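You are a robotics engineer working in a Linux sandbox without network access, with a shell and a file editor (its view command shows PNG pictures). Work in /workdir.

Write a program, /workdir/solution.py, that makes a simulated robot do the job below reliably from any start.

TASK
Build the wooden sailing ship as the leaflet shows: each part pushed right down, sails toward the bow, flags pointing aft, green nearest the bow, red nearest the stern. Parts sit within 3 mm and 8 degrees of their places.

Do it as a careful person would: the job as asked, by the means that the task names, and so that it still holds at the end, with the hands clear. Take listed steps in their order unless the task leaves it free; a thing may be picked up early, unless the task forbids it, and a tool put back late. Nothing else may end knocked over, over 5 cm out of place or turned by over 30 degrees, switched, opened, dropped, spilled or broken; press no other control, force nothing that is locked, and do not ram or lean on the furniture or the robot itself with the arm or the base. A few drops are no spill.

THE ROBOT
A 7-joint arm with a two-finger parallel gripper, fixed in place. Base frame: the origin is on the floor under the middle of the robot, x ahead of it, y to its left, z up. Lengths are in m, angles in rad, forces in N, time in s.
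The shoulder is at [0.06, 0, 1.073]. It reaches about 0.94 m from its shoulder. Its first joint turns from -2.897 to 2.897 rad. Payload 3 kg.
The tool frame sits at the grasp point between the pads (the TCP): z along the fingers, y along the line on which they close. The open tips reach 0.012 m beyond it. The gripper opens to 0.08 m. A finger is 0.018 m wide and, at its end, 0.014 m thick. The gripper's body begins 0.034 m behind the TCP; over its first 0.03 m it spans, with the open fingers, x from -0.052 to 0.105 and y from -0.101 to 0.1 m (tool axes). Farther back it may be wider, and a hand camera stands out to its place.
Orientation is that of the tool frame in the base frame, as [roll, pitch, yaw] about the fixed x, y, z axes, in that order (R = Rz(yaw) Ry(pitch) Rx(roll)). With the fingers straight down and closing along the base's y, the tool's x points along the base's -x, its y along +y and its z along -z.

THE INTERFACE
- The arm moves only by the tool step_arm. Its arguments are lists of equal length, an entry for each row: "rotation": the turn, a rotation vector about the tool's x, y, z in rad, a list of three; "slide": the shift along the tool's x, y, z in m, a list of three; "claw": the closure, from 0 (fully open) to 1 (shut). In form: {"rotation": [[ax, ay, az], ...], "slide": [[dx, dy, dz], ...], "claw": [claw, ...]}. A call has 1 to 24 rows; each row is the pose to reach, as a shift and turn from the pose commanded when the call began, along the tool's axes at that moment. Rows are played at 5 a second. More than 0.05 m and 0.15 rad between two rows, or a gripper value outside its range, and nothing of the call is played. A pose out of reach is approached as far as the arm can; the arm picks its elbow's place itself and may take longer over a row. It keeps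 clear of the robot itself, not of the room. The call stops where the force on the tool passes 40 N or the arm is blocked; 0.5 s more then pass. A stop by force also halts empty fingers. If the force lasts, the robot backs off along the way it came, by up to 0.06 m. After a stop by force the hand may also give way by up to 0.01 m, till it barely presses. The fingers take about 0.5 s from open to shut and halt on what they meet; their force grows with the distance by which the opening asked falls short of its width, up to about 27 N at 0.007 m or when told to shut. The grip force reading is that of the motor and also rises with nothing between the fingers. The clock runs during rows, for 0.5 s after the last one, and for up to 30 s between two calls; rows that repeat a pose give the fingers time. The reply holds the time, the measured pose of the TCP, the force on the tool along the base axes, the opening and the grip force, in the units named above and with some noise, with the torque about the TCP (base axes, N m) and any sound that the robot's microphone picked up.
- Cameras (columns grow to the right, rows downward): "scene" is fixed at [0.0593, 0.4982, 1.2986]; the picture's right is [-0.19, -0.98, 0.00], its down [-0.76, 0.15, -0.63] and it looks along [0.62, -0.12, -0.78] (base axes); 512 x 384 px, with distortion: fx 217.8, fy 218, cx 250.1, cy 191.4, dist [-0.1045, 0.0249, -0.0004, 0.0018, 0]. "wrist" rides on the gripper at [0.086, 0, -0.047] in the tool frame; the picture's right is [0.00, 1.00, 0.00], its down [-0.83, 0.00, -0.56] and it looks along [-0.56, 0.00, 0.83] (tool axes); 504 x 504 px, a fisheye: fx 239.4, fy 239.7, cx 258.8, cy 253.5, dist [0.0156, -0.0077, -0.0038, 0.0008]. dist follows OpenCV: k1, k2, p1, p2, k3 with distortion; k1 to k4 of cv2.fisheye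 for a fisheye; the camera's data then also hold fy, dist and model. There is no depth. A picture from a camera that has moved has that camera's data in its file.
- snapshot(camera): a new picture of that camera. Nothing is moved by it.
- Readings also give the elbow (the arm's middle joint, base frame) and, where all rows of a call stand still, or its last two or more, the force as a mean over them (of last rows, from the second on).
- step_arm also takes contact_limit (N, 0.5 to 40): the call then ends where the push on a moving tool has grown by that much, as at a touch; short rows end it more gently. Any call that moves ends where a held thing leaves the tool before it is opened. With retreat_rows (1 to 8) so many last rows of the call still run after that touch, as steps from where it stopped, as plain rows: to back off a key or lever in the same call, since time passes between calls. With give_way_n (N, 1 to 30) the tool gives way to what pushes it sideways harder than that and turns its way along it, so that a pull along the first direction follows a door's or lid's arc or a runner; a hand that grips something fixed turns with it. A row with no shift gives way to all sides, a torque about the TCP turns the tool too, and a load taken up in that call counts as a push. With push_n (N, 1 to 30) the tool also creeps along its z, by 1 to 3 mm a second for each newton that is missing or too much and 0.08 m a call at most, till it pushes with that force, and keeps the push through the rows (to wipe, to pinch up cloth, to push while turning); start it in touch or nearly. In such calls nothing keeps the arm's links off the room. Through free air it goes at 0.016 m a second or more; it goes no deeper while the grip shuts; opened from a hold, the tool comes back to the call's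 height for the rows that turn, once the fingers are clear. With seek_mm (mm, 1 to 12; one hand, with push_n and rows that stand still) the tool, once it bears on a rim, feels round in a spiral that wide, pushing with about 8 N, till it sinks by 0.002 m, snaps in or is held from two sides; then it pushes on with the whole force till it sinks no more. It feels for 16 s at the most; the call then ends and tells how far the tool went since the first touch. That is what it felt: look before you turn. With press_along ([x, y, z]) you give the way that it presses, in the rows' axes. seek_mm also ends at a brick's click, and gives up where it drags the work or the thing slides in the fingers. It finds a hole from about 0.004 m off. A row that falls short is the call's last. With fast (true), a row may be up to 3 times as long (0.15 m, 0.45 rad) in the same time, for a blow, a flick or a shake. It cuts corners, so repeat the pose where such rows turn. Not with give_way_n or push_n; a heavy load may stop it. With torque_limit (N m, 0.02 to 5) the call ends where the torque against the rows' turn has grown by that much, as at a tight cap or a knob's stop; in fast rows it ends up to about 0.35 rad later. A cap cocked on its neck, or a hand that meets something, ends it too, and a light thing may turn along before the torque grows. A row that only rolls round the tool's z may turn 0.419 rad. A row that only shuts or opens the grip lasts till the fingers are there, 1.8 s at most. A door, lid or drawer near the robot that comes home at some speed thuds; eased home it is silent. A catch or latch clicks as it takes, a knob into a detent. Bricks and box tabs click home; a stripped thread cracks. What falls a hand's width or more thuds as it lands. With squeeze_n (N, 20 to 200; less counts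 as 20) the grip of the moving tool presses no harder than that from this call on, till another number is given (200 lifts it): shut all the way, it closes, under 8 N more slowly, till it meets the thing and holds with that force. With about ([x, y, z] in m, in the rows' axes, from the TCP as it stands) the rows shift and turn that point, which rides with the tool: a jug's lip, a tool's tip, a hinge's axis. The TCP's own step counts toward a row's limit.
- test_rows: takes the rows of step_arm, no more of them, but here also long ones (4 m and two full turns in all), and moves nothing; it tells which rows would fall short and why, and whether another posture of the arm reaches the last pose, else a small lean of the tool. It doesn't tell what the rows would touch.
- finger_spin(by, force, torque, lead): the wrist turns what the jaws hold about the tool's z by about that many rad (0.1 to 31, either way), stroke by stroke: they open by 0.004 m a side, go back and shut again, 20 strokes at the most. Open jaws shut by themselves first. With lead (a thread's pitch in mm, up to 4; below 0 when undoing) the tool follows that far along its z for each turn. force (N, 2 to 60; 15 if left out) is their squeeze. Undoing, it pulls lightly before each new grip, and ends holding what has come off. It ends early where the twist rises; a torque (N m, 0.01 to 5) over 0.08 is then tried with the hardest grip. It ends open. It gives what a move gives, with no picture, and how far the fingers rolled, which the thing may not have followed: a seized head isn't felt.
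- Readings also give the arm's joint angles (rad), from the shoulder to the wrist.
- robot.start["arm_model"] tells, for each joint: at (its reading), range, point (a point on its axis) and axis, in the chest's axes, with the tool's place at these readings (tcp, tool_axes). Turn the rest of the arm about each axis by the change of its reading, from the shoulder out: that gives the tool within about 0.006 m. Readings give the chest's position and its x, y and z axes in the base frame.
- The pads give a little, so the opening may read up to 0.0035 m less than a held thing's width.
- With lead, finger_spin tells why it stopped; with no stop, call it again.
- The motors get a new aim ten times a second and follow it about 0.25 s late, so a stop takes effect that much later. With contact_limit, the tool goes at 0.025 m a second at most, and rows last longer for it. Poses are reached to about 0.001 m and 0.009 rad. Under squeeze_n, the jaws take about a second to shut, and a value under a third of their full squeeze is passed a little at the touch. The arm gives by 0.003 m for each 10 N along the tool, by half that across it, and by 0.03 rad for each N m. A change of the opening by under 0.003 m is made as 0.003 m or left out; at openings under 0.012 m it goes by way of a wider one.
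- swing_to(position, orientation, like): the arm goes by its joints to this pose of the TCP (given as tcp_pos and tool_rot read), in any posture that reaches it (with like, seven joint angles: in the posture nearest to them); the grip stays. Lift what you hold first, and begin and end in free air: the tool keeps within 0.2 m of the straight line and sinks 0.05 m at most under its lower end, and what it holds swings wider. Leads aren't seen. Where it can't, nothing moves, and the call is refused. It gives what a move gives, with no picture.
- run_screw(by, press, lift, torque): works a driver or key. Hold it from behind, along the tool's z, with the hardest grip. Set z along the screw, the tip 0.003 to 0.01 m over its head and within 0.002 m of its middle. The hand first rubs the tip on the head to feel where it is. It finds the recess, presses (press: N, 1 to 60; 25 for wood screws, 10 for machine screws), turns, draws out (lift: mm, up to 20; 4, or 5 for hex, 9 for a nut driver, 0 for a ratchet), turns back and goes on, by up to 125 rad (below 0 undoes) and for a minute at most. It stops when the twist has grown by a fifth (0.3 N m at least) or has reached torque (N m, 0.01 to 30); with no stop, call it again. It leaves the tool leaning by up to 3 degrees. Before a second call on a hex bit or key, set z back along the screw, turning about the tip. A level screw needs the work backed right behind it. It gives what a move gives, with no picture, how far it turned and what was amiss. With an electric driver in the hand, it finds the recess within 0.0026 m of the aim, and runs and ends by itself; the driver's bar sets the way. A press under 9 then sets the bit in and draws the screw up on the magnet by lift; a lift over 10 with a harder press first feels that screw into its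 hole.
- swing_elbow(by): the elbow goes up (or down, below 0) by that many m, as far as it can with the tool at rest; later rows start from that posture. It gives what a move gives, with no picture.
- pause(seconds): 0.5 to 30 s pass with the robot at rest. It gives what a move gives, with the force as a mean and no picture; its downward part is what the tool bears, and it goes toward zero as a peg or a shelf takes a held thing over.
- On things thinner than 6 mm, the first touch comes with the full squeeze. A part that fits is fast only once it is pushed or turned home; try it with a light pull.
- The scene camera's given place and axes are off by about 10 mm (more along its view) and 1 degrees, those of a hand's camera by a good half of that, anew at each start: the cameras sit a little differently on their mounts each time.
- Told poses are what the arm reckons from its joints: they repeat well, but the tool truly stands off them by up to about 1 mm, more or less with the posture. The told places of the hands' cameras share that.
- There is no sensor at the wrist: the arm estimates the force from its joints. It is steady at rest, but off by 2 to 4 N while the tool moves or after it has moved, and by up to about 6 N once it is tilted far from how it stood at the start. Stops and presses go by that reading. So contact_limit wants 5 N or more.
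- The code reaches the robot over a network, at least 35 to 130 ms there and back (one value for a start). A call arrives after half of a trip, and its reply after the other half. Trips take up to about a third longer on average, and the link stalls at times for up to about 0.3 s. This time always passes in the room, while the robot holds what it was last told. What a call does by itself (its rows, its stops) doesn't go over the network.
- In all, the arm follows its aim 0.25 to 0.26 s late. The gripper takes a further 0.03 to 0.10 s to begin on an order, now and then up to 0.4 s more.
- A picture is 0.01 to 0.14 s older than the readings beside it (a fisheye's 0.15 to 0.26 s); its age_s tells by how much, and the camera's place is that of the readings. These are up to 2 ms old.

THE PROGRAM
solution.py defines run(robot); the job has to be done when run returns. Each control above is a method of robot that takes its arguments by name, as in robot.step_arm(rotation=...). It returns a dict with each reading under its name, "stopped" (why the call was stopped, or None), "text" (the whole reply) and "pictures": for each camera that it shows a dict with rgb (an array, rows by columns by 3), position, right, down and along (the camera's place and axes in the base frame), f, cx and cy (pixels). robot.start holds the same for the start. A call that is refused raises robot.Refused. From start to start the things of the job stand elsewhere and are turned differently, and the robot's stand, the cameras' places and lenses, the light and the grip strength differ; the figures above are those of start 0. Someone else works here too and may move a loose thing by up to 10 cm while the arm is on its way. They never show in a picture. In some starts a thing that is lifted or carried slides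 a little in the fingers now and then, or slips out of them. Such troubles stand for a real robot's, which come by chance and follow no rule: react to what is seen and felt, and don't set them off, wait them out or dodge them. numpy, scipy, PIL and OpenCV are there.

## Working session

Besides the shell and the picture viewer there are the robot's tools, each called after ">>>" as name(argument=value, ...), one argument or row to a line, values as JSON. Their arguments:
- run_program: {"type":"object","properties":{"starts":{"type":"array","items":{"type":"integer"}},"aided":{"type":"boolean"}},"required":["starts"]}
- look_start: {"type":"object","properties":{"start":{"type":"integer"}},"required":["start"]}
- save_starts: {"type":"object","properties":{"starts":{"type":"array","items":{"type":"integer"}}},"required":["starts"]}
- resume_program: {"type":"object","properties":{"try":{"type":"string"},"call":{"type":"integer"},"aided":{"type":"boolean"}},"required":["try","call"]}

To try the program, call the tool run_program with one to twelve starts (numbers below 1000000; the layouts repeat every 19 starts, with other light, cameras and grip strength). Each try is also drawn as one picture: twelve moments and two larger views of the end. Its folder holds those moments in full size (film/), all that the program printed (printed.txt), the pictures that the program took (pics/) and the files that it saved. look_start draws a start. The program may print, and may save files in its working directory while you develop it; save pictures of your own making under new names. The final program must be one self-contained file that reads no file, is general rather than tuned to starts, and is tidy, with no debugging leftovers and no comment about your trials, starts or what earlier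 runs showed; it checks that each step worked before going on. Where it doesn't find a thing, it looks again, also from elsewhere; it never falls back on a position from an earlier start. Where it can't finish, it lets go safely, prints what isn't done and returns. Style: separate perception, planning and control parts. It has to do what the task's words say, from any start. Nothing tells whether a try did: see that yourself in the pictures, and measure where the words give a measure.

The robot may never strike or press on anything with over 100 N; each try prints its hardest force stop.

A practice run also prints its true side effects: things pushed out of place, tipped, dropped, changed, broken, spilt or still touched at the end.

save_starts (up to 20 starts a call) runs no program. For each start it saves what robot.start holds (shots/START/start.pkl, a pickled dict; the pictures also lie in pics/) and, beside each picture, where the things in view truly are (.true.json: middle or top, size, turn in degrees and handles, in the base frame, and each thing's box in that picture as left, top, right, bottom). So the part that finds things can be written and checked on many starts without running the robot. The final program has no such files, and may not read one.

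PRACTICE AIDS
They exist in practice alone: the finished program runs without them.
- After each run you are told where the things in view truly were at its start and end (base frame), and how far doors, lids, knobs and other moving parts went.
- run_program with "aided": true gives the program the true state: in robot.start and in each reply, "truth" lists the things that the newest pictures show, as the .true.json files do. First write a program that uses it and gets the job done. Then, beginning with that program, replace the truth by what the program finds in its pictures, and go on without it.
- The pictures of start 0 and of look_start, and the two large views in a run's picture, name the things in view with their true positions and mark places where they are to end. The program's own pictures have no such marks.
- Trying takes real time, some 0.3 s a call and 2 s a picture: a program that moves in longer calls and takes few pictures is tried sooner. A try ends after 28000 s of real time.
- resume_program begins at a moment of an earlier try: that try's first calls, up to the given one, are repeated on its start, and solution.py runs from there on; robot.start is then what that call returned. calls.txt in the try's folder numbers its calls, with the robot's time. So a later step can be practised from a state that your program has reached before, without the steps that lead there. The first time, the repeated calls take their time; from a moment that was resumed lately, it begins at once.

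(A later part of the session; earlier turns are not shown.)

```bash
cd /workdir && cat src/l_job.py
```

```text
# =============================================================================
# Control: the job
# =============================================================================

class Builder:
    ABOVE = 35 * MM  # how far over a part the hand has a last look
    MISSES = np.array([(0, 0), (0, 0), (1, 0), (-1, 0), (2, 0), (-2, 0), (0, 1), (0, -1)]) * 1.2 * MM

    def __init__(self, robot):
        self.arm, self.scene, kin = Arm(robot), Scene(), Kinematics(robot.start)
        self.scout, self.planner = Scout(self.arm, kin, self.scene), Planner(kin, self.scene)
        self.prepared, self.uncovered, self.hunts = set(), [], 0
        self.passed_over = None  # the last part for which a close look called for another stance; once is enough

    def empty_seats(self):
        """The empty seats of the leaflet's first step that is not done."""
        return next(filter(None, ([seat for seat in seats if seat not in self.scene.seated] for seats in STEPS)), [])

    def build(self):
        scout = self.scout
        if not resume(self):  #DBG
          scout.survey()
        for _ in range(110):
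            try:
                checkpoint(self)  #DBG
                if scout.hold:
                    self.lay_down()
                elif scout.suspects:
                    scout.search_suspects()
                elif self.empty_seats():
                    self.advance(self.empty_seats())
                elif self.inspect():
                    return
            except Trouble as trouble:
                log("TROUBLE", trouble)  #DBG
                self.recover()
        raise Stuck("too much went wrong")

    def advance(self, seats):
        """Makes one move toward filling the seats."""
        self.scene.caution = 1.0
        move = NO_MOVE if seats[0] in self.prepared else self.planner.precaution(seats)
        if not move.thing:
            self.prepared.update(seats)
            move = self.planner.move_toward(seats)
        if move.thing:
            self.make(move)
        else:
            self.hunt(seats)

    def hunt(self, seats):
        """Goes after a part that is lacking or cannot be taken: looks at it anew, drags it out, lifts fallen sails, searches the bench."""
        scene, scout = self.scene, self.scout
        self.hunts += 1
        if self.hunts > 10:
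            raise Stuck("a part could not be found or taken")
        scene.doubted = [thing for thing in scene.loose if any(thing.kind is seat.kind for seat in seats)]
        fallen = [thing for thing in scene.loose if thing.kind in SAILS and thing.pose[2, 2] < 0.98 and thing not in self.uncovered]
        if scene.doubted and self.hunts % 5 == 1:
            for thing in scene.doubted:
                scout.lose(thing)
        elif self.hunts % 5 and (move := self.planner.drag_out(scene.doubted)).thing:
            self.make(move)
        elif self.hunts > 1 and (move := self.planner.next_move([(thing, None) for thing in fallen])).thing:
            scout.suspects.append(move.thing.middle)
            self.make(move)
        else:
            scene.failures.clear()
            scout.search_everywhere()

    def inspect(self):
        """Looks the finished ship over; tells whether all its parts are in their places."""
        views = self.scout.around(self.scene.hull.middle, 0.3)
        self.scout.follow_ship(views)
        self.scout.audit_seats(views)
        return not self.empty_seats()

    def recover(self):
        arm, scout = self.arm, self.scout
        if scout.hold and not arm.loaded:
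            scout.hold = None
            scout.suspects.append(arm.tool[:3, 3])

    def leave(self):
        """Puts down what the hand still holds and takes the hand away."""
        with contextlib.suppress(Trouble, Stuck):
            if self.scout.hold:
                self.lay_down()
        with contextlib.suppress(Trouble):
            self.scout.travel(self.scout.camera_at(0.42 * level(heading(self.arm.tool[:3, 3])) + 1.13 * EZ, heading(self.arm.tool[:3, 3]), 68 * DEG))

    def make(self, move):
        log("MOVE", desc(move.thing), "->", move.seat and move.seat.name, "direct" if move.direct else "", "%.1f" % move.cost, "w%.0f tilt %.0f" % (move.stance.width / MM, np.arccos(min(1, -move.stance.tool[2, 2])) / DEG))  #DBG
        with self.attempt(move.stance):
            stance, views = self.approach(move)
            if stance is None:
                return
            if move.drag is not None:
                return self.drag(move.thing, stance, move.drag)
            if stance.width == 0:
                return self.tip(move.thing, stance)
            self.take(move.thing, stance, views)
        if not move.seat:
            self.scene.cleared.append(move.thing.middle)
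        hold = self.scout.hold
        for _ in range(4):
            stance = move.seat and hold.square and self.planner.seat_site(move.seat, hold.grasp).stance(0)
            if not stance or not (move.direct or stance.cost < MOVE_COST):
                break
            with self.attempt(stance):
                if self.insert(move.seat, stance):
                    return
        self.lay_down(move.seat)

    @contextlib.contextmanager
    def attempt(self, stance):
        """Notes the stance if things go wrong in it, so that another is chosen next time."""
        try:
            yield
        except Trouble:
            self.scene.failures.append(stance.tool)
            raise

    def approach(self, move):
        """Looks at the part from above. Returns the stance for it as it truly lies, None if the move is off, and the views."""
        thing, scout = move.thing, self.scout
        self.arm.set_opening(self.arm.FULL_OPENING)
        views = scout.both_sides(shifted(move.stance.tool, move.stance.way + 2 * self.ABOVE * EZ))
        if not views:
            raise Trouble("the part is out of reach")
        seen = refitted(thing, views, self.scene.things, scout.rng)
        log("  seen %.2f" % seen.merit, show(inverse(thing.pose) @ seen.pose), off_truth(seen))  #DBG
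        if seen.merit < 0.3:
            scout.lose(thing)
            return None, views
        before, thing.pose = thing.pose, squared(thing.kind, seen.pose)
        apart, angle = gap(before, thing.pose)
        if not scout.audit(views, thing.middle) or apart > 6 * MM or angle > 12 * DEG:
            return None, views
        stance = self.planner.pick_site(thing, grasps=move.stance.grasp).stance(0)
        if stance and stance.cost < move.stance.cost + 1.5:
            return stance, views
        if thing is self.passed_over and apart < 2.5 * MM:
            thing.pose = before
            return move.stance, views
        self.passed_over = thing
        return None, views

    def come_down(self, stance, goal):
        """Brings the hand over a pose near the stance, and down to it."""
        arm, kin = self.arm, self.scout.kin
        if not self.scout.travel(goal):
            raise Trouble("the place is out of reach")
        if self.scene.obstacles().link_room(kin.links(kin.solve([stance.tool], arm.joints, steps=8)[0]))[0] < -0.1:
            raise Trouble("the arm would touch something")
        if not arm.loaded:
            arm.set_opening(stance.width and stance.width + 2 * PAD_GAP)
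        arm.creep(goal)

    def way_out(self, stance):
        return stance.way if stance.way.any() else self.ABOVE * EZ

    def withdraw(self, stance):
        self.arm.move(shifted(self.arm.tool, self.way_out(stance)), self.arm.GENTLE)

    def look_again(self, thing, views):
        """Adds a view of the part to the others and refines its pose; tells whether it is still there."""
        scout = self.scout
        views.append(self.arm.look())
        if scout.clear_views(thing, views[-1:], 0.5) and scout.sighting(thing, views[-1:]).merit < 0.15:
            scout.lose(thing)
            return False
        seen = refitted(thing, views, self.scene.things)
        log("  again %.2f" % seen.merit, show(inverse(thing.pose) @ seen.pose))  #DBG
        if gap(seen.pose, thing.pose)[0] < 3 * MM:
            thing.pose = squared(thing.kind, seen.pose)
        return True

    def take(self, thing, stance, views):
        arm, scene, scout = self.arm, self.scene, self.scout
        self.come_down(stance, shifted(stance.tool, self.way_out(stance)))
        if not self.look_again(thing, views):
            raise Trouble("the part is gone")
        goal = thing.pose @ stance.grasp.poses[0]
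        arrived = arm.feel([goal], 8) or gap(arm.tool, goal)[0] < 2 * MM
        if arrived:
            arm.move(goal)
            arrived = self.look_again(thing, views)
        if arrived:
            arm.shut()
        if not arrived or arm.empty:
            log("  miss", arrived, arm.opening, show(inverse(goal) @ arm.tool), arm.joints)  #DBG
            arm.open(stance.width + 2 * PAD_GAP)
            self.withdraw(stance)
            raise Trouble("the fingers missed the part")
        scene.remove(thing)
        scout.hold, arm.loaded = Hold(thing, views[-1], arm.look(), scene.things), True
        arm.move(shifted(arm.tool, 0.02 * EZ), arm.SLOW)
        arm.move(shifted(arm.tool, 0.02 * EZ), arm.GENTLE)
        view = arm.look()
        if abs(arm.opening - scout.hold.opening) > MM:
            scout.hold.pinch(view, scene.things)
        scout.hold.follow(view)
        log("  held %.2f" % scout.hold.merits[-1], "square" if scout.hold.square else "askew", show(scout.hold.at @ stance.grasp.poses[0]), off_truth(scout.hold.body(arm.tool)))  #DBG

    def tip(self, sail, stance):
        """Tips over a sail that stands on its back, with the shut fingers."""
        fallen, paths = tipping_push(sail)
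        path = min(paths, key=lambda path: gap(path[0], stance.tool)[1])
        self.come_down(stance, path[0])
        self.arm.feel(path[1:], 9)
        log("  tipped", show(inverse(path[-1]) @ self.arm.tool), self.arm.reply["force"])  #DBG
        self.scene.failures.append(stance.tool)
        self.withdraw(stance)
        sail.pose = fallen
        self.confirm(sail)

    def drag(self, thing, stance, way):
        """Pulls a part over the bench by whatever the fingers get hold of; it has to be found anew after that."""
        arm = self.arm
        self.come_down(stance, shifted(stance.tool, self.way_out(stance)))
        self.scene.failures.append(stance.tool)
        if arm.feel([stance.tool], 8) or gap(arm.tool, stance.tool)[0] < 3 * MM:
            arm.shut()
            log("  nipped", arm.opening, arm.reply["force"])  #DBG
            arm.feel([shifted(arm.tool, 2 * MM * EZ), shifted(arm.tool, way + 2 * MM * EZ)], 7)
            log("  dragged", show(inverse(shifted(stance.tool, way)) @ self.arm.tool), arm.opening, arm.reply["force"])  #DBG
            thing.pose = shifted(thing.pose, way)
        self.let_go(stance)
        self.scout.lose(thing)

    def confirm(self, thing):
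        """Looks whether a part has come to rest where it should."""
        scout = self.scout
        views = scout.both_sides(shifted(self.arm.tool, self.ABOVE * EZ))
        seen = refitted(thing, views, self.scene.things, scout.rng)
        log("  laid", desc(seen), "%.2f" % seen.merit, show(inverse(thing.pose) @ seen.pose), off_truth(seen))  #DBG
        if seen.merit < 0.5:
            scout.lose(thing)
        else:
            thing.pose = squared(thing.kind, seen.pose)

    def lay_down(self, seat=None):
        arm, scene, scout = self.arm, self.scene, self.scout
        hold = scout.hold
        scene.detours[hold.kind] += 1
        for last_try in (False, False, True):
            stance, rest = self.planner.lay_down(hold.kind, hold.grasp, seat)
            if stance is None:
                raise Stuck("there is no room to put a part down")
            scout.travel(shifted(stance.tool, self.ABOVE * EZ))
            if not scout.audit([scout.look()], rest[:3, 3]):
                scout.search_suspects()
            elif last_try or self.as_planned(stance):
                break
        with self.attempt(stance):
            self.come_down(stance, shifted(stance.tool, 0.015 * EZ))
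        if by_flap(hold.kind, stance.grasp)[0]:
            self.roll_over(stance)
        else:
            arm.feel([shifted(stance.tool, -0.5 * MM * EZ)], 5)
            self.let_go(stance)
        thing = Thing(hold.kind, rest)
        scene.add([thing])
        self.uncovered.append(thing)
        self.confirm(thing)

    def as_planned(self, stance):
        """Whether the part is still held as it was when the stance was planned."""
        apart, angle = gap(stance.grasp.poses[0], inverse(self.scout.hold.at))
        return apart < 1.5 * MM and angle < 3 * DEG

    def let_go(self, stance):
        self.arm.open(stance.width + 2 * PAD_GAP)
        self.scout.hold = None
        self.withdraw(stance)

    def roll_over(self, stance):
        """Sets a sail on the edge of its hub, and leads it over into its leaning rest."""
        arm, path = self.arm, rolling_path(stance.grasp)
        arm.feel([shifted(stance.tool, -1.5 * MM * EZ)], 5)
        log("  rolling", show(inverse(stance.tool) @ arm.tool), arm.reply["force"], "tilt %.0f" % (np.arccos(-arm.tool[2, 2]) / DEG), off_truth(self.scout.hold.body(arm.tool)))  #DBG
        for at, width in zip(path.poses[1:], path.widths[1:]):
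            arm.open(width)
            arm.move(stance.part @ at, arm.SLOW)
            if DEV.get("film"): arm.look(); log("  roll", [(t["tilt"], t["centre"]) for t in DEV["truth"] if "sail" in t["name"] and np.linalg.norm(t["centre"] - stance.part[:3, 3]) < 0.08], arm.reply["force"] if "force" in arm.reply else "")  #DBG
        self.scout.hold = None
        self.withdraw(stance)

    def seat_goal(self, seat, place, views):
        """The tool's pose with the held part right down at its place in the hull's frame, going by what the seat is on."""
        scene = self.scene
        base = scene.seated.get(seat.base, scene.hull)
        seen = Thing(base.kind, base.pose)
        spread = (1.5 * MM, 1.5 * MM, MM, 0.005, 0.005, 0.005) if seat.base else (MM, MM, 0.5 * MM, 0.001, 0.001, 0.01)
        support = fit(seen, views, neighbours(base, self.scout.screens(views[-1], base)), (4, 3, 2), spread)
        log("  base %.2f" % support, show(inverse(base.pose) @ seen.pose), "held %.2f" % self.scout.hold.merits[-1], off_truth(self.scout.hold.body(self.arm.tool)))  #DBG
        return (seen.pose @ inverse(base.pose) if support > 0.25 else np.eye(4)) @ scene.hull.pose @ place @ inverse(self.scout.hold.at)

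    def insert(self, seat, stance):
        """Puts the held part into the seat. Returns False if things have changed so that it needs another stance."""
        arm, scene, scout = self.arm, self.scene, self.scout
        place = min(seat.poses, key=lambda T: gap(scene.hull.pose @ T, stance.part)[1])
        views = scout.both_sides(shifted(stance.tool, (seat.depth + self.ABOVE) * EZ))
        if not views or not scout.follow_ship(views) or not self.as_planned(stance):
            return False
        goal = self.seat_goal(seat, place, views)
        if max(scout.hold.merits[-3:]) < 0.35:
            raise Trouble("it is not clear how the part is held")
        self.come_down(stance, shifted(goal, (seat.depth + 0.009) * EZ))
        sideways = unit(stance.tool[:3, 1] * (1, 1, 0))
        for miss in self.MISSES:
            view = scout.look()
            if not self.as_planned(stance):
                return False
            goal = self.seat_goal(seat, place, views + [view])
            if self.press(shifted(goal, miss[0] * np.cross(sideways, EZ) + miss[1] * sideways), seat.depth):
                break
            arm.move(shifted(goal, (seat.depth + 0.012) * EZ), arm.GENTLE)
        else:
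            raise Trouble("the part does not go in")
        part = Thing(seat.kind, scene.hull.pose @ place)
        scene.fill(seat, part)
        self.hunts = 0
        self.let_go(stance)
        views = scout.both_sides(shifted(arm.tool, self.ABOVE * EZ))
        log("  SEATED", seat.name)  #DBG
        if views and scout.follow_ship(views) and not scout.sits(part, views):
            scout.suspects.append(part.middle)
        return True

    def press(self, goal, depth):
        """Lowers the part, and once it has entered pushes it right down; tells whether it went there."""
        arm, aim = self.arm, self.arm.corrected(goal)
        for height, gain in ((6.5, 0.8), (4.5, 0.5), (2.5, 0.33)):
            arm.follow([shifted(aim, (depth + height * MM) * EZ)], arm.STEADY)
            aim = between(aim, arm.corrected(goal), gain)
            DEV["hover"] = DEV.get("hover", []) + [((arm.tool @ self.scout.hold.at - goal @ self.scout.hold.at)[:2, 3] / MM).round(1)]  #DBG
        for force in (6, 14):
            arm.play(arm.rows([shifted(aim, -(2 + force / 2) * MM * EZ)], arm.SLOW), contact_limit=force)
            aim, short = arm.corrected(goal), arm.tool[2, 3] - goal[2, 3]
            log("  press", force, "short %.1f" % (short / MM), *DEV.pop("hover", []), ((arm.tool @ self.scout.hold.at - goal @ self.scout.hold.at)[:2, 3] / MM).round(1), arm.reply["force"])  #DBG
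            if short < -(1 + force / 2) * MM:
                raise Trouble("the part has passed its seat")
            if short > depth - 0.6 * MM:
                break
        arm.ease_off()
        return short < 3 * MM


def run(robot):
    builder = Builder(robot)
    try:
        builder.build()
    except Stuck as reason:
        print(f"Stopped, as {reason}.")
    finally:  #DBG
        checkpoint(builder)  #DBG
    builder.leave()
    undone = [seat.name for seats in STEPS for seat in seats if seat not in builder.scene.seated]
    print("Not fitted: " + ", ".join(undone) if undone else "The ship is built.")
```

```bash
cd /workdir && cat src/g_grasp.py src/i_moves.py
```

```text
# =============================================================================
# Planning: grasps
# =============================================================================

MOST_TILT = 56 * DEG
FINGER_TIP = 11.5 * MM
PAD_GAP = 4.5 * MM
MOVE_COST = 3.0  # what it costs to put a part down and take it anew; a cost of 1 is a slight risk


class Grasps:
    """Ways to hold a part: the tool's poses in the part's frame, the widths between the pads, and their costs."""

    def __init__(self, poses, widths, costs):
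        self.poses, self.widths, self.costs = np.reshape(poses, (-1, 4, 4)), np.array(widths), np.array(costs)

    def __len__(self):
        return len(self.costs)

    def only(self, picks):
        return Grasps(self.poses[picks], self.widths[picks], self.costs[picks])


def pad_places(shape, block, axis, R, slack=0.0):
    """Good places for the TCP, with widths and costs, when the tool is turned by R and pinches this block along the axis.

    slack tells how far the rest of the shape may stand out between the pads.
    """
    middle, size = block.mean(1), np.ptp(block, axis=1)
    width, first, second = size @ np.abs(R[:, 1]) + 2 * slack, (axis + 1) % 3, (axis + 2) % 3
    face = np.zeros((11, 11, 3))
    face[..., first], face[..., second] = np.meshgrid(*[np.linspace(-5, 5, 11) / 11 * size[k] for k in (first, second)])
    face, points = face.reshape(-1, 3) @ R, (shape.rough - middle) @ R
    beyond, finger = np.abs(points[:, 1]) - width / 2, PAD_GAP + 16 * MM + np.clip(-0.8 * points[:, 2] - 5 * MM, 0, 12 * MM)
    proud = np.r_[points[(beyond > 0.5 * MM) & (beyond < finger) & (np.abs(points[:, 0]) < 25 * MM)], [(1, 1, 1)]]
    sides, depths = (g.reshape(-1, 1) * MM for g in np.meshgrid(np.arange(-10, 11, 2), np.arange(-20, 4, 1.25)))
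    touch = (np.abs(face[:, 0] - sides) < 8.9 * MM) & (np.abs(face[:, 2] - depths - 1.8 * MM) < 7.8 * MM)
    area = touch.mean(1) * size[first] * size[second] / MM ** 2 + 1e-6
    contact = touch @ face / np.maximum(touch.sum(1, keepdims=True), 1)
    finger_room = np.maximum(np.abs(proud[:, 0] - sides) - 9.5 * MM, proud[:, 2] - depths - FINGER_TIP).min(1)
    palm_room = points[:, 2].min() - depths[:, 0] + 34 * MM
    lever = np.linalg.norm((middle + contact @ R.T)[:, :2], axis=1)
    off_pad = np.hypot(contact[:, 0] - sides[:, 0], contact[:, 2] - depths[:, 0] - 1.8 * MM)
    costs = ((60 / area) ** 2 + 0.3 * (np.minimum(lever, 15 * MM) / (10 * MM)) ** 2 + 0.5 * (off_pad / (10 * MM)) ** 2
             + np.clip(1 - finger_room / (4 * MM), 0, 9) ** 2 + np.clip(1 - palm_room / (10 * MM), 0, 9) ** 2)
    costs[(area < 35) | (finger_room < 1.2 * MM) | (palm_room < 3 * MM) | (width > 0.078 - 2 * PAD_GAP)] = np.inf
    table = costs.reshape(-1, 11)
    row, column = np.unravel_index(table.argmin(), table.shape)
    shallower = [r * 11 + table[r].argmin() for r in range(row + 1)]
    aside = [table[:, c].argmin() * 11 + c for c in (column - 4, column - 2, column + 2, column + 4) if 0 <= c < 11]
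    return [(pose(R * flip, middle + R @ (sides[k, 0], 0, depths[k, 0])), width, costs[k])
            for k in shallower + aside if costs[k] < min(3, costs.min() + 1.5) for flip in ((1, 1, 1), (-1, -1, 1))]


def blocks(pinches):
    return [(extents(*block) * MM, "xyz".index(axis)) for *block, axes in pinches for axis in axes]


@functools.cache
def grasps_of(kind):
    """The grasps that hold the part squarely, by two flat faces; flaps are taken from the foot's side only."""
    rows = []
    for pinches, least in ((kind.pinches, -2), (kind.flaps, 0.94)):
        for (block, axis), angle in itertools.product(blocks(pinches), np.arange(0, 360, 9)):
            R = turn(np.eye(3)[axis] * angle * DEG) @ np.roll(np.eye(3), axis - 1, 0)
            rows += pad_places(kind.shape, block, axis, R) if R[2, 2] > least else []
    return Grasps(*zip(*rows))


def rough_grasps(thing):
    """Grasps at any heading that will do to shift the part, and what they become as the pads turn it square between them."""
    rows, kind = [(np.eye(4), np.eye(4), 0, np.inf)], thing.kind
    holds = [(*block, most_skew * DEG, risk) for pinches, most_skew, risk in ((kind.pinches, 47, 0), (kind.ends, 47, 0.5), (kind.flaps, 10, 0.5))
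             for block in blocks(pinches)]
    for yaw, lean, roll in itertools.product(np.arange(0, 180, 10), np.arange(-45, 46, 15), (0, -13, 13)):
        R = thing.pose[:3, :3].T @ Rotation.from_euler("ZYX", (yaw, lean, roll), degrees=True).as_matrix() @ TOOL_DOWN
        for block, axis, most_skew, risk in holds:
            skew = np.arccos(min(abs(R[axis, 1]), 1))
            if skew < most_skew:
                swing = skew * np.linalg.norm(kind.shape.outmost - block.mean(1), axis=1).max()
                extra = risk + (skew / (45 * DEG)) ** 2 + (swing / 0.035) ** 2 + abs(lean) * DEG * skew + abs(roll) / 20
                squaring = np.r_[0, 0, 0, turn_vector(aligning(R[:, 1], np.eye(3)[axis] * np.sign(R[axis, 1])))]
                places = pad_places(kind.shape, block, axis, R, min(5 * MM, 12 * MM * skew))
                rows += [(T, nudged(T, squaring, block.mean(1)), width, cost + extra) for T, width, cost in places]
    open_poses, shut_poses, widths, costs = map(np.array, zip(*rows))
    fit_in = np.isfinite(costs + posture_cost(thing.pose @ open_poses, widths))
    return [Grasps(poses, widths, costs).only(fit_in) for poses in (open_poses, shut_poses)]


def squared(kind, at):
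    """The pose in which the pads will hold the part: a round one that lies rolls until its peg is square between them."""
    if not lying_spar(kind, at):
        return at
    return at @ pose(turn(EZ * ((heading(at[2, :3]) + np.pi / 4) % (np.pi / 2) - np.pi / 4)))


def tilt_cost(tools):
    """The cost of leaning the tool; infinite where it leans too far."""
    tilts = np.arccos(np.clip(-tools[..., 2, 2], -1, 1))
    return np.where(tilts < MOST_TILT, (tilts / (42 * DEG)) ** 2, np.inf)


def hand_bottom(tools, widths):
    """The lowest height to which the hand reaches, less the room that it should keep."""
    up, height = tools[..., 2, :3], tools[..., 2, 3]
    tips = FINGER_TIP * -up[..., 2] + 9 * MM * np.abs(up[..., 0]) + (widths / 2 + PAD_GAP + 14 * MM) * np.abs(up[..., 1])
    return height + np.minimum(-tips - 1.2 * MM, (up @ PALM.outmost.T).min(-1) - 5 * MM)


def posture_cost(tools, widths):
    return np.where(hand_bottom(tools, widths) > BENCH_Z, tilt_cost(tools), np.inf)


@functools.cache
def toppling(kind):
    """A table of the part's sides; for each, the rest that it comes to when let go with that side up, and how doubtful that is.

    A part that is nearly balanced may stay as it is.
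    """
    steps = np.arange(3000) + 0.5
    heights, angles = 1 - steps / 1500, steps * np.pi * (3 - np.sqrt(5))
    ups = np.c_[np.sqrt(1 - heights ** 2)[:, None] * np.c_[np.cos(angles), np.sin(angles)], heights]
    arms, rolled, rests = kind.shape.outmost - kind.centre, ups, np.array([T[2, :3] for T, _ in kind.rests])
    for _ in range(150):
        foot = arms[(rolled @ arms.T).argmin(1)]
        lever = foot - rolled * np.sum(foot * rolled, 1, keepdims=True)
        rolled = unit(rolled + 1.5 * DEG * unit(lever) * (np.linalg.norm(lever, axis=1, keepdims=True) > 2 * MM))
    table, outcomes = cKDTree(ups), (rolled @ rests.T).argmax(1)
    return table, outcomes, angle_between(rolled[table.query(ups, 24)[1]], rests[outcomes, None]).max(1)


LEANING = np.array([pose(turn(EY * angle * DEG) @ TOOL_DOWN) for angle in range(-55, 56, 5)])


def lay_options(kind, grasps):
    """For each grasp and each lean of the tool: the part's height over the bench when it is let go, its rest and the cost."""
    ups = np.einsum("lk,gjk->lgj", LEANING[:, 2, :3], grasps.poses[:, :3, :3])
    touching = np.array([-(up @ kind.shape.outmost.T).min(1) for up in ups])
    heights = np.maximum(touching, -np.sum(ups * grasps.poses[:, :3, 3], 2) - hand_bottom(LEANING[:, None], grasps.widths))
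    table, outcomes, doubts = toppling(kind)
    nearest = table.query(ups)[1]
    rests, rest_rows = outcomes[nearest], np.array([T[2] for T, _ in kind.rests])
    fall = heights + ups @ kind.centre - (rest_rows @ (*kind.centre, 1))[rests]
    on_belly = (rest_rows[:, 0] < -0.1) & (kind in SAILS)
    margins = np.array([margin for _, margin in kind.rests])
    on_end = (margins < 5 * DEG) & (np.abs(rest_rows[:, 2]) > 0.9)
    shaky = np.minimum(ramp(margins, 10 * DEG, 5 * DEG), 1) + 20 * (on_belly | on_end)
    costs = (tilt_cost(LEANING[:, None]) + fall / (10 * MM) + ramp(fall, 0.015, 0.025) + angle_between(ups, rest_rows[rests, :3])
             + 6 * doubts[nearest] + shaky[rests])
    costs[fall > 0.035] = np.inf
    flaps = by_flap(kind, grasps)
    rests[:, flaps], costs[:, flaps] = leaning_rest(kind), 1.0
    return heights.T, rests.T, costs.T


def at_rest_about(at, rest, point):
    """The pose in that rest which is nearest to this one, with the point of the part kept over its place."""
    R = aligning(at[:3, :3] @ rest[2, :3], EZ) @ at[:3, :3]
    return pose(R, (*(apply(at, point) - R @ point)[:2], BENCH_Z + rest[2, 3]))


def toppled(kind, at, rest):
    """The pose that a part takes when it topples over its lowest corner into that rest."""
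    return at_rest_about(at, rest, kind.shape.outmost[np.argmin(kind.shape.outmost @ at[2, :3])])


@functools.lru_cache(30)
def makeshifts_at(kind, place):
    grasps, shut = rough_grasps(Thing(kind, np.frombuffer(place).reshape(4, 4)))
    return grasps, *lay_options(kind, shut)[1:]


def makeshifts(thing):
    """The rough grasps for a part as it lies, with the rests that they lead to and the costs of that."""
    return makeshifts_at(thing.kind, thing.pose.tobytes())


def leaning_rest(kind):
    """The number of the rest from which a part is easily taken: it stands or, like a sail on its foot and its hub, leans back."""
    return np.argmax([T[2, :3] @ (1, 0, 1) for T, _ in kind.rests])


def on_its_back(kind, at):
    """Whether the part is a sail that stands on the back of its hub, from where a push tips it into its leaning rest."""
    return kind in SAILS and at[2, 0] > 0.75 and at[2, 2] < 0.35


def by_flap(kind, grasps):
    """Which of the grasps hold a sail by the foot of its cloth, as is needed to roll it over."""
    return (kind in SAILS) & (grasps.poses[:, 2, 3] < -12 * MM) & (grasps.poses[:, 2, 2] > 0.9)


def on_hub_edge(grasp):
    """The pose of a sail that hangs by its flap and stands on the back edge of its hub, tipped as far as the hand allows."""
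    for angle in range(220, 200, -2):
        at = pose(turn(EY * angle * DEG)) @ pose(None, (16.9 * MM, 0, -12 * MM))
        if hand_bottom(at @ grasp.poses[0], grasp.widths[0]) > 2 * MM:
            break
    return at


def rolling_path(grasp):
    """The tool's poses and openings that roll over a sail which stands on the edge of its hub, in the sail's frame.

    The fingers open step by step, while the tip of the one on the cloth's front leads it round the edge and down.
    """
    sail, front = on_hub_edge(grasp), np.sign(grasp.poses[0, 0, 1]) * EY / 2
    held, path = sail @ grasp.poses[0], [(grasp.poses[0], grasp.widths[0], 0)]
    tip = apply(held, front * grasp.widths[0] + FINGER_TIP * EZ)
    tips = [turn(EY * angle * DEG) @ tip for angle in (10, 23, 37, 52)] + [(x * MM, tip[1], z * MM) for x, z in ((36, 37), (48, 28))]
    for tip, width, back in zip(tips, np.multiply((13, 21, 32, 44, 50, 50), MM), range(4, 28, 4)):
        R = turn(EY * -back * DEG) @ held[:3, :3]
        path.append((inverse(sail) @ pose(R, tip - R @ (front * width + FINGER_TIP * EZ)), width, 0))
    return Grasps(*zip(*path))


def tipping_push(sail):
    """The pose into which the sail is tipped, and paths of the shut fingers that do it, for the ways the tool may face.

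    A sail that leans on its yard is pushed at the hub; one that stands straight is pressed at the foot of its cloth.
    """
    way, paths = unit(np.cross(sail.pose[:3, 1], EZ)), []
    if abs(sail.pose[2, 1]) > 0.25:
        spot, side, spacing, steps = (8 * MM, 0, 12 * MM), 1, 90, ((-8, -8), (18, -3))
    else:
        spot, side, spacing, steps = (21 * MM, 0, sail.shape.corners[:, 2].min() + 10 * MM), -1, 30, ((-8, 7), (14, -12))
    for angle in np.arange(0, 360, spacing) * DEG:
        R = turn(EZ * (heading(way) + angle)) @ TOOL_DOWN
        edge = FINGER_TIP * R[:, 2] + side * way * (np.abs(level(angle)) @ (9, 13, 0)) * MM
        paths.append([pose(R, apply(sail.pose, spot) - edge + (ahead * way + up * EZ) * MM) for ahead, up in steps])
    return toppled(sail.kind, sail.pose, sail.kind.rests[leaning_rest(sail.kind)][0]), paths


def nips(thing):
    """Grasps that take whatever bit of the part comes between the pads; they do only to drag it."""
    skin, rows = apply(thing.pose, thing.shape.rough), [(np.eye(4), 0, np.inf)]
    for yaw, lean in itertools.product(np.arange(0, 360, 15) * DEG, LEANING[[2, 5, 11, 17, 20]]):
        R = turn(EZ * yaw) @ lean[:3, :3]
        points, lowest = skin @ R, 2 * BENCH_Z + 0.5 * MM - hand_bottom(pose(R, BENCH_Z * EZ), 0)
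        for spot in thinned(np.c_[skin[:, :2], np.maximum(skin[:, 2], lowest)], 0.012) @ R:
            x, y, z = (points - spot).T
            between_jaws = (np.abs(x) < 11 * MM) & (z < FINGER_TIP + 2 * MM) & (np.abs(y) < 0.05)
            on_pads = (np.abs(x) < 7 * MM) & (np.abs(z - 2 * MM) < 7 * MM) & between_jaws
            if on_pads.sum() > 5 and z.min() > -0.028 and 5 * MM < (width := np.ptp(y[between_jaws])) < 0.068:
                at = pose(R, R @ (spot + EY * (y[between_jaws].min() + width / 2)))
                rows.append((inverse(thing.pose) @ at, width, 10 / on_pads.sum() + (width - np.ptp(y[on_pads])) / (5 * MM)))
    return Grasps(*zip(*rows))


@functools.cache
def regrasp_tables(kind):
    """The costs of taking the part from each rest with each grasp, and where each grasp can lay it at what cost."""
    grasps = grasps_of(kind)
    taking = [grasps.costs + posture_cost(squared(kind, shifted(T, BENCH_Z * EZ)) @ grasps.poses, grasps.widths)
              for T, _ in kind.rests]
    return np.array(taking), *lay_options(kind, grasps)[1:]


def regrasp_values(kind, finishing):
    """From the cost of finishing with each grasp: the cost from each rest on, and from each grasp on by way of a rest.

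    From a rest that allows no square grasp, the part has to be tipped over or turned in a rough one.
    """
    taking, rests, laying = regrasp_tables(kind)
    by_rest, righting = np.inf, np.where(np.isfinite(taking).any(1), np.inf, 7 * MOVE_COST)
    righting[[on_its_back(kind, T) for T, _ in kind.rests]] = MOVE_COST
    for _ in range(4):
        from_rest = (taking + np.minimum(finishing, by_rest)).min(1)
        from_rest = np.minimum(from_rest, righting + from_rest[leaning_rest(kind)])
        by_rest = (laying + from_rest[rests]).min(1) + MOVE_COST
    return from_rest, by_rest


# =============================================================================
# Planning: moves
# =============================================================================

# The part to take and how. With a seat, it is meant for that seat; direct tells whether it gets there in this grasp.
# With a drag, the part is only pulled over the bench by so much.
Move = collections.namedtuple("Move", "cost thing stance seat direct drag", defaults=[None, None, None, False, None])
NO_MOVE = Move(np.inf)


class Planner:
    def __init__(self, kin, scene):
        self.kin, self.scene = kin, scene

    def seat_poses(self, seat):
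        return [self.scene.hull.pose @ T for T in seat.poses]

    def seat_site(self, seat, grasps, without=()):
        return Site(self.kin, seat.kind, self.seat_poses(seat), grasps, self.scene.obstacles(without))

    def pick_site(self, thing, without=(), more=(), grasps=None):
        grasps = grasps_of(thing.kind) if grasps is None else grasps
        return Site(self.kin, thing.kind, [thing.pose], grasps, self.scene.obstacles([thing, *without], more))

    def tipping(self, thing, without=(), more=()):
        """The stance from which to tip over a sail that stands on its back, or None; its width is zero."""
        if not on_its_back(thing.kind, thing.pose):
            return None
        obstacles, (fallen, paths) = self.scene.obstacles([thing, *without], more), tipping_push(thing)
        fallen, stances = Body(thing.shape, fallen), []
        others = [other for other in self.scene.loose if other is not thing and other not in without]
        if apply(inverse(self.scene.bench), fallen.middle)[1] < 0.02 or any(fallen.clearance(other.skin).min() < 6 * MM for other in others):
            return None
        for path in paths:
            grasps = Grasps(inverse(thing.pose) @ path, *np.zeros((2, len(path))))
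            site = Site(self.kin, thing.kind, [thing.pose], grasps, obstacles)
            if np.isfinite(cost := site.costs(range(len(path))).max()):
                stances.append(site.stance(0))
                stances[-1].cost = cost + 0.5 * abs(thing.pose[:3, 2] @ path[0][:3, 1])
        return min(stances, key=lambda stance: stance.cost, default=None)

    def dragging(self, thing):
        """The best move that drags a part which cannot be taken toward the open."""
        best, grasps, obstacles = NO_MOVE, nips(thing), self.scene.obstacles([thing])
        start, nearby = self.pick_site(thing, grasps=grasps), obstacles.near(thing.middle, 0.2)
        for way in (length * level(angle) for angle in np.arange(0, 360, 30) * DEG for length in (0.05, 0.09)):
            bodies = [Body(thing.shape, shifted(thing.pose, share * way)) for share in (0.3, 0.65, 1)]
            if all(body.clearance(nearby).min(initial=1) > 0 for body in bodies):
                siting = self.siting(thing.kind, bodies[-1].middle, obstacles.floor_plan(0.04)[obstacles.cells(bodies[-1].middle)])
                stance, cost = best_pick(start, 4 * siting, Site(self.kin, thing.kind, [bodies[-1].pose], grasps, obstacles), best.cost)
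                best = Move(cost, thing, stance, drag=way) if stance else best
        return best

    def siting(self, kind, spots, room):
        """The cost of having a part lie at spots with this room to tall things: it is best in the open, well on the bench, in easy reach."""
        inward, reach = apply(inverse(self.scene.bench), spots)[..., 1], np.linalg.norm((spots - self.kin.shoulder)[..., :2], axis=-1)
        return ramp(room, 0.15, 0.06) + ramp(inward - kind.shape.radius, 0.08, 0.03) + ramp(abs(reach - 0.53), 0, 0.25)

    def finishing(self, kind, site=None):
        """For each grasp, the cost of putting the part into the seat at the site; with no site, of holding it upright."""
        return tilt_cost(grasps_of(kind).poses) if site is None else site.costs(range(len(site.grasps))).min(0)

    def values(self, kind, finishing):
        """The regrasp values; each detour that was made already makes a further one look dearer."""
        from_rest, by_rest = regrasp_values(kind, finishing)
        return from_rest, by_rest + self.scene.detours[kind]

    def covering(self, thing):
        """The loose parts that lie over this one."""
        def lies_over(other):
            points = apply(other.pose, other.shape.rough)
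            points = points[thing.clearance(points) > 1.5 * MM]
            return thing.hides(thing.middle - 5 * EZ, points).sum() > 2

        return [other for other in neighbours(thing, self.scene.loose, 0.0) if lies_over(other)]

    def in_the_way(self, move):
        """The loose parts that hinder the hand in the move."""
        tool, others = move.stance.tool, [other for other in self.scene.loose if other is not move.thing]
        shifts = np.outer(RISE, tool[2, :3])
        shifts = np.r_[shifts, shifts + move.stance.way @ tool[:3, :3]]
        rooms = [hand_room(apply(inverse(tool) @ other.pose, other.shape.rough), move.stance.width, shifts) for other in others]
        return [others[k] for k in np.argsort(rooms) if rooms[k] < 0.5]

    def best_move(self, pairs, without=(), more=(), limit=np.inf):
        """The cheapest way to begin with one of the pairs of a part and its seat; with no seat, the part is put aside."""
        def weigh(thing, seat, site, onward, then=None):
            nonlocal best
            stance, cost = best_pick(site, onward + delays[seat], then, best.cost)
            if stance:
                best = Move(cost, thing, stance, seat, then is not None)

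        best = NO_MOVE._replace(cost=limit)
        sites = {thing: self.pick_site(thing, without, more) for thing in dict(pairs)}
        delays = {seat: 0.4 * k for k, seat in enumerate(dict.fromkeys(seat for _, seat in pairs))}
        targets = {seat: seat and self.seat_site(seat, grasps_of(seat.kind), sites) for seat in delays}
        values = functools.cache(lambda kind, seat: self.values(kind, self.finishing(kind, targets[seat])))
        for thing, seat in pairs:
            if seat:
                weigh(thing, seat, sites[thing], 0.0, targets[seat])
        for thing, seat in pairs:
            if best.cost > MOVE_COST + 1 + delays[seat]:
                weigh(thing, seat, sites[thing], values(thing.kind, seat)[1])
                if stance := self.tipping(thing, without, more):
                    cost = stance.cost + values(thing.kind, seat)[0][leaning_rest(thing.kind)] + delays[seat] + MOVE_COST * (1 if seat else 2)
                    best = min(best, Move(cost, thing, stance, seat, False), key=lambda move: move.cost)
        for thing, seat in pairs:
            if best.cost > MOVE_COST + 3 + delays[seat]:
                grasps, rests, costs = makeshifts(thing)
                onward = (costs + values(thing.kind, seat)[0][rests]).min(1) + MOVE_COST + self.scene.detours[thing.kind]
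                weigh(thing, seat, self.pick_site(thing, without, more, grasps), onward)
        return best if best.thing else NO_MOVE

    def next_move(self, pairs, depth=2):
        """The best move for one of the pairs, or one that puts aside a part which is in the way."""
        best = self.best_move([(thing, seat) for thing, seat in pairs if not self.covering(thing)])
        for thing, seat in dict(pairs[::-1]).items():
            if depth and best.cost > 2 * MOVE_COST + 1:
                free = self.best_move([(thing, seat)], self.scene.loose, limit=best.cost - MOVE_COST)
                blockers = list(dict.fromkeys(self.covering(thing) + self.in_the_way(free))) if free.thing else []
                for blocker in blockers[:2]:
                    first = self.next_move([(blocker, None)], depth - 1)
                    cost = free.cost + first.cost + MOVE_COST * (len(blockers) - 1)
                    best = min(best, first._replace(cost=cost), key=lambda move: move.cost)
        return best

    def move_toward(self, seats):
        """The best move toward filling one of the seats. At need it pulls a part from under another, or goes closer to things."""
        pairs = [(thing, seat) for seat in seats for thing in self.scene.loose if thing.kind is seat.kind]
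        pairs = [pair for pair in pairs if globals().get("DEV", {}).get("only", pair[0]) is pair[0]]  #DBG
        best, caution = NO_MOVE, 1.0
        for plan, self.scene.caution, risk in ((self.next_move, 1.0, 0), (self.next_move, 0.1, 6), (self.best_move, 1.0, 15), (self.best_move, 0.1, 20)):
            if best.cost > risk + 2 * MOVE_COST and (move := plan(pairs)).cost + risk < best.cost:
                best, caution = move._replace(cost=move.cost + risk), self.scene.caution
        self.scene.caution = caution
        return best

    def drag_out(self, things):
        """The best move that drags out one of the parts; at need the hand goes closer to things."""
        for self.scene.caution, thing in itertools.product((1.0, 0.1), things):
            if (move := self.dragging(thing)).thing:
                return move
        self.scene.caution = 1.0
        return NO_MOVE

    def precaution(self, seats):
        """A move that puts aside a part which would be hard to get at once these seats are filled."""
        coming = self.scene.as_seated(seats)
        for thing in self.scene.loose:
            if any(np.linalg.norm((thing.middle - part.middle)[:2]) < 0.13 + part.shape.radius for part in coming):
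                finishing = self.finishing(thing.kind)
                onward = np.minimum(finishing, regrasp_values(thing.kind, finishing)[1])
                later = best_pick(self.pick_site(thing, self.scene.loose, coming), onward)[1]
                if later > MOVE_COST + 1:
                    later = min(later, self.best_move([(thing, None)], self.scene.loose, coming, later).cost)
                    if self.best_move([(thing, None)], self.scene.loose, limit=later - 1.5).thing:
                        move = self.next_move([(thing, None)])
                        if move.thing:
                            return move
        return NO_MOVE

    def free_places(self, kind, obstacles, covered, hand):
        """A few good places on the bench for each heading, with their costs, for a part that covers these points.

        hand: the points of the hand that lays it there.
        """
        along = apply(inverse(self.scene.bench), self.scene.hull.middle)[0]
        grid = np.mgrid[along - 0.45:along + 0.45:0.01, 0.05:0.4:0.01, 0:1].reshape(3, -1).T
        spots = apply(self.scene.bench, grid)
        low, siting = obstacles.floor_plan(MM), self.siting(kind, spots, obstacles.floor_plan(0.04)[obstacles.cells(spots)])
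        siting += sum(ramp(np.linalg.norm((spots - place)[:, :2], axis=1), 0.14, 0.07) for place in self.scene.cleared)
        heights = cv2.dilate(obstacles.heights, np.ones((5, 5)))
        covered, hand = thinned(covered * (1, 1, 0), 8 * MM), thinned(hand[hand[:, 2] < 0.12], 0.025)
        for R in (turn(EZ * yaw * DEG) for yaw in range(0, 360, 30)):
            room = low[obstacles.cells(spots[:, None] + covered @ R.T)].min(1)
            costs = siting + ramp(room, 0.035, 0.016) + 20 * (room < 8 * MM)
            ranks = costs + 5 * (heights[obstacles.cells(spots[:, None] + hand @ R.T)] > BENCH_Z + hand[:, 2] - 4 * MM).any(1)
            for _ in range(6):
                best = ranks.argmin()
                yield pose(R, spots[best]), costs[best]
                ranks[np.linalg.norm(spots - spots[best], axis=1) < 0.06] = np.inf

    def releases(self, kind, grasp, from_rest):
        """A few good ways to let the held part go: its pose over the bench, its rest and the cost; and the grasps that they take."""
        if by_flap(kind, grasp)[0]:
            return [(on_hub_edge(grasp), leaning_rest(kind), 0)], rolling_path(grasp).only([0, -1])
        heights, rests, costs = (table[0] for table in lay_options(kind, grasp))
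        totals = np.minimum(costs, 30) + np.minimum(from_rest[rests], 20) * (1 + self.scene.detours[kind] / 4)
        leans = {*np.argsort(totals)[:2], *(np.argmin(totals + weight * tilt_cost(LEANING)) for weight in (1, 3, 10, 1000))}
        return [(pose(LEANING[k, :3, :3] @ grasp.poses[0, :3, :3].T, heights[k] * EZ), rests[k], totals[k] - tilt_cost(LEANING[k]))
                for k in leans], grasp

    def lay_down(self, kind, grasp, seat=None):
        """The stance in which to lay the held part on the bench, and the pose to which it should come; it is meant for the seat."""
        finishing = self.finishing(kind, seat and self.seat_site(seat, grasps_of(kind)))
        from_rest, by_rest = self.values(kind, finishing)
        releases, grasps = self.releases(kind, grasp, from_rest)
        coming = self.scene.as_seated(itertools.chain(*STEPS) if seat is None else [])
        crowd, options = self.scene.obstacles(more=coming), []
        for at, rest, cost in releases:
            fallen = shifted(toppled(kind, at, kind.rests[rest][0]), -BENCH_Z * EZ)
            poses = pose(None, -apply(fallen, kind.centre) * (1, 1, 0)) @ [shifted(at, 0.1 * MM * EZ), fallen]
            covered, hand = spread_over(poses, kind.shape.rough), spread_over(poses[0] @ grasps.poses, PALM.rough)
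            for place, siting in self.free_places(kind, crowd, np.concatenate(covered), np.concatenate(hand)):
                options.append((*place @ poses, rest, cost + siting))
        site = Site(self.kin, kind, [at for at, *_ in options], grasps, self.scene.obstacles())
        costs = site.costs(range(len(grasps))).max(1) + [cost for *_, cost in options]
        best, least = (None, None), np.inf
        for k in np.argsort(costs)[:40]:
            if costs[k] < least - 0.3:
                _, fallen, rest, _ = options[k]
                thing = Thing(kind, squared(kind, fallen))
                onward = best_pick(self.pick_site(thing, more=coming), np.minimum(finishing, by_rest), limit=from_rest[rest] + 4)[1]
                if stance := self.tipping(thing, more=coming):
                    onward = min(onward, stance.cost + MOVE_COST + from_rest[leaning_rest(kind)])
                cost = costs[k] + np.clip(np.nan_to_num(onward - min(from_rest[rest], 20)), 0, 5)
                if cost < least:
                    best, least = (site.stances[k, 0], thing.pose), cost
        return best
```

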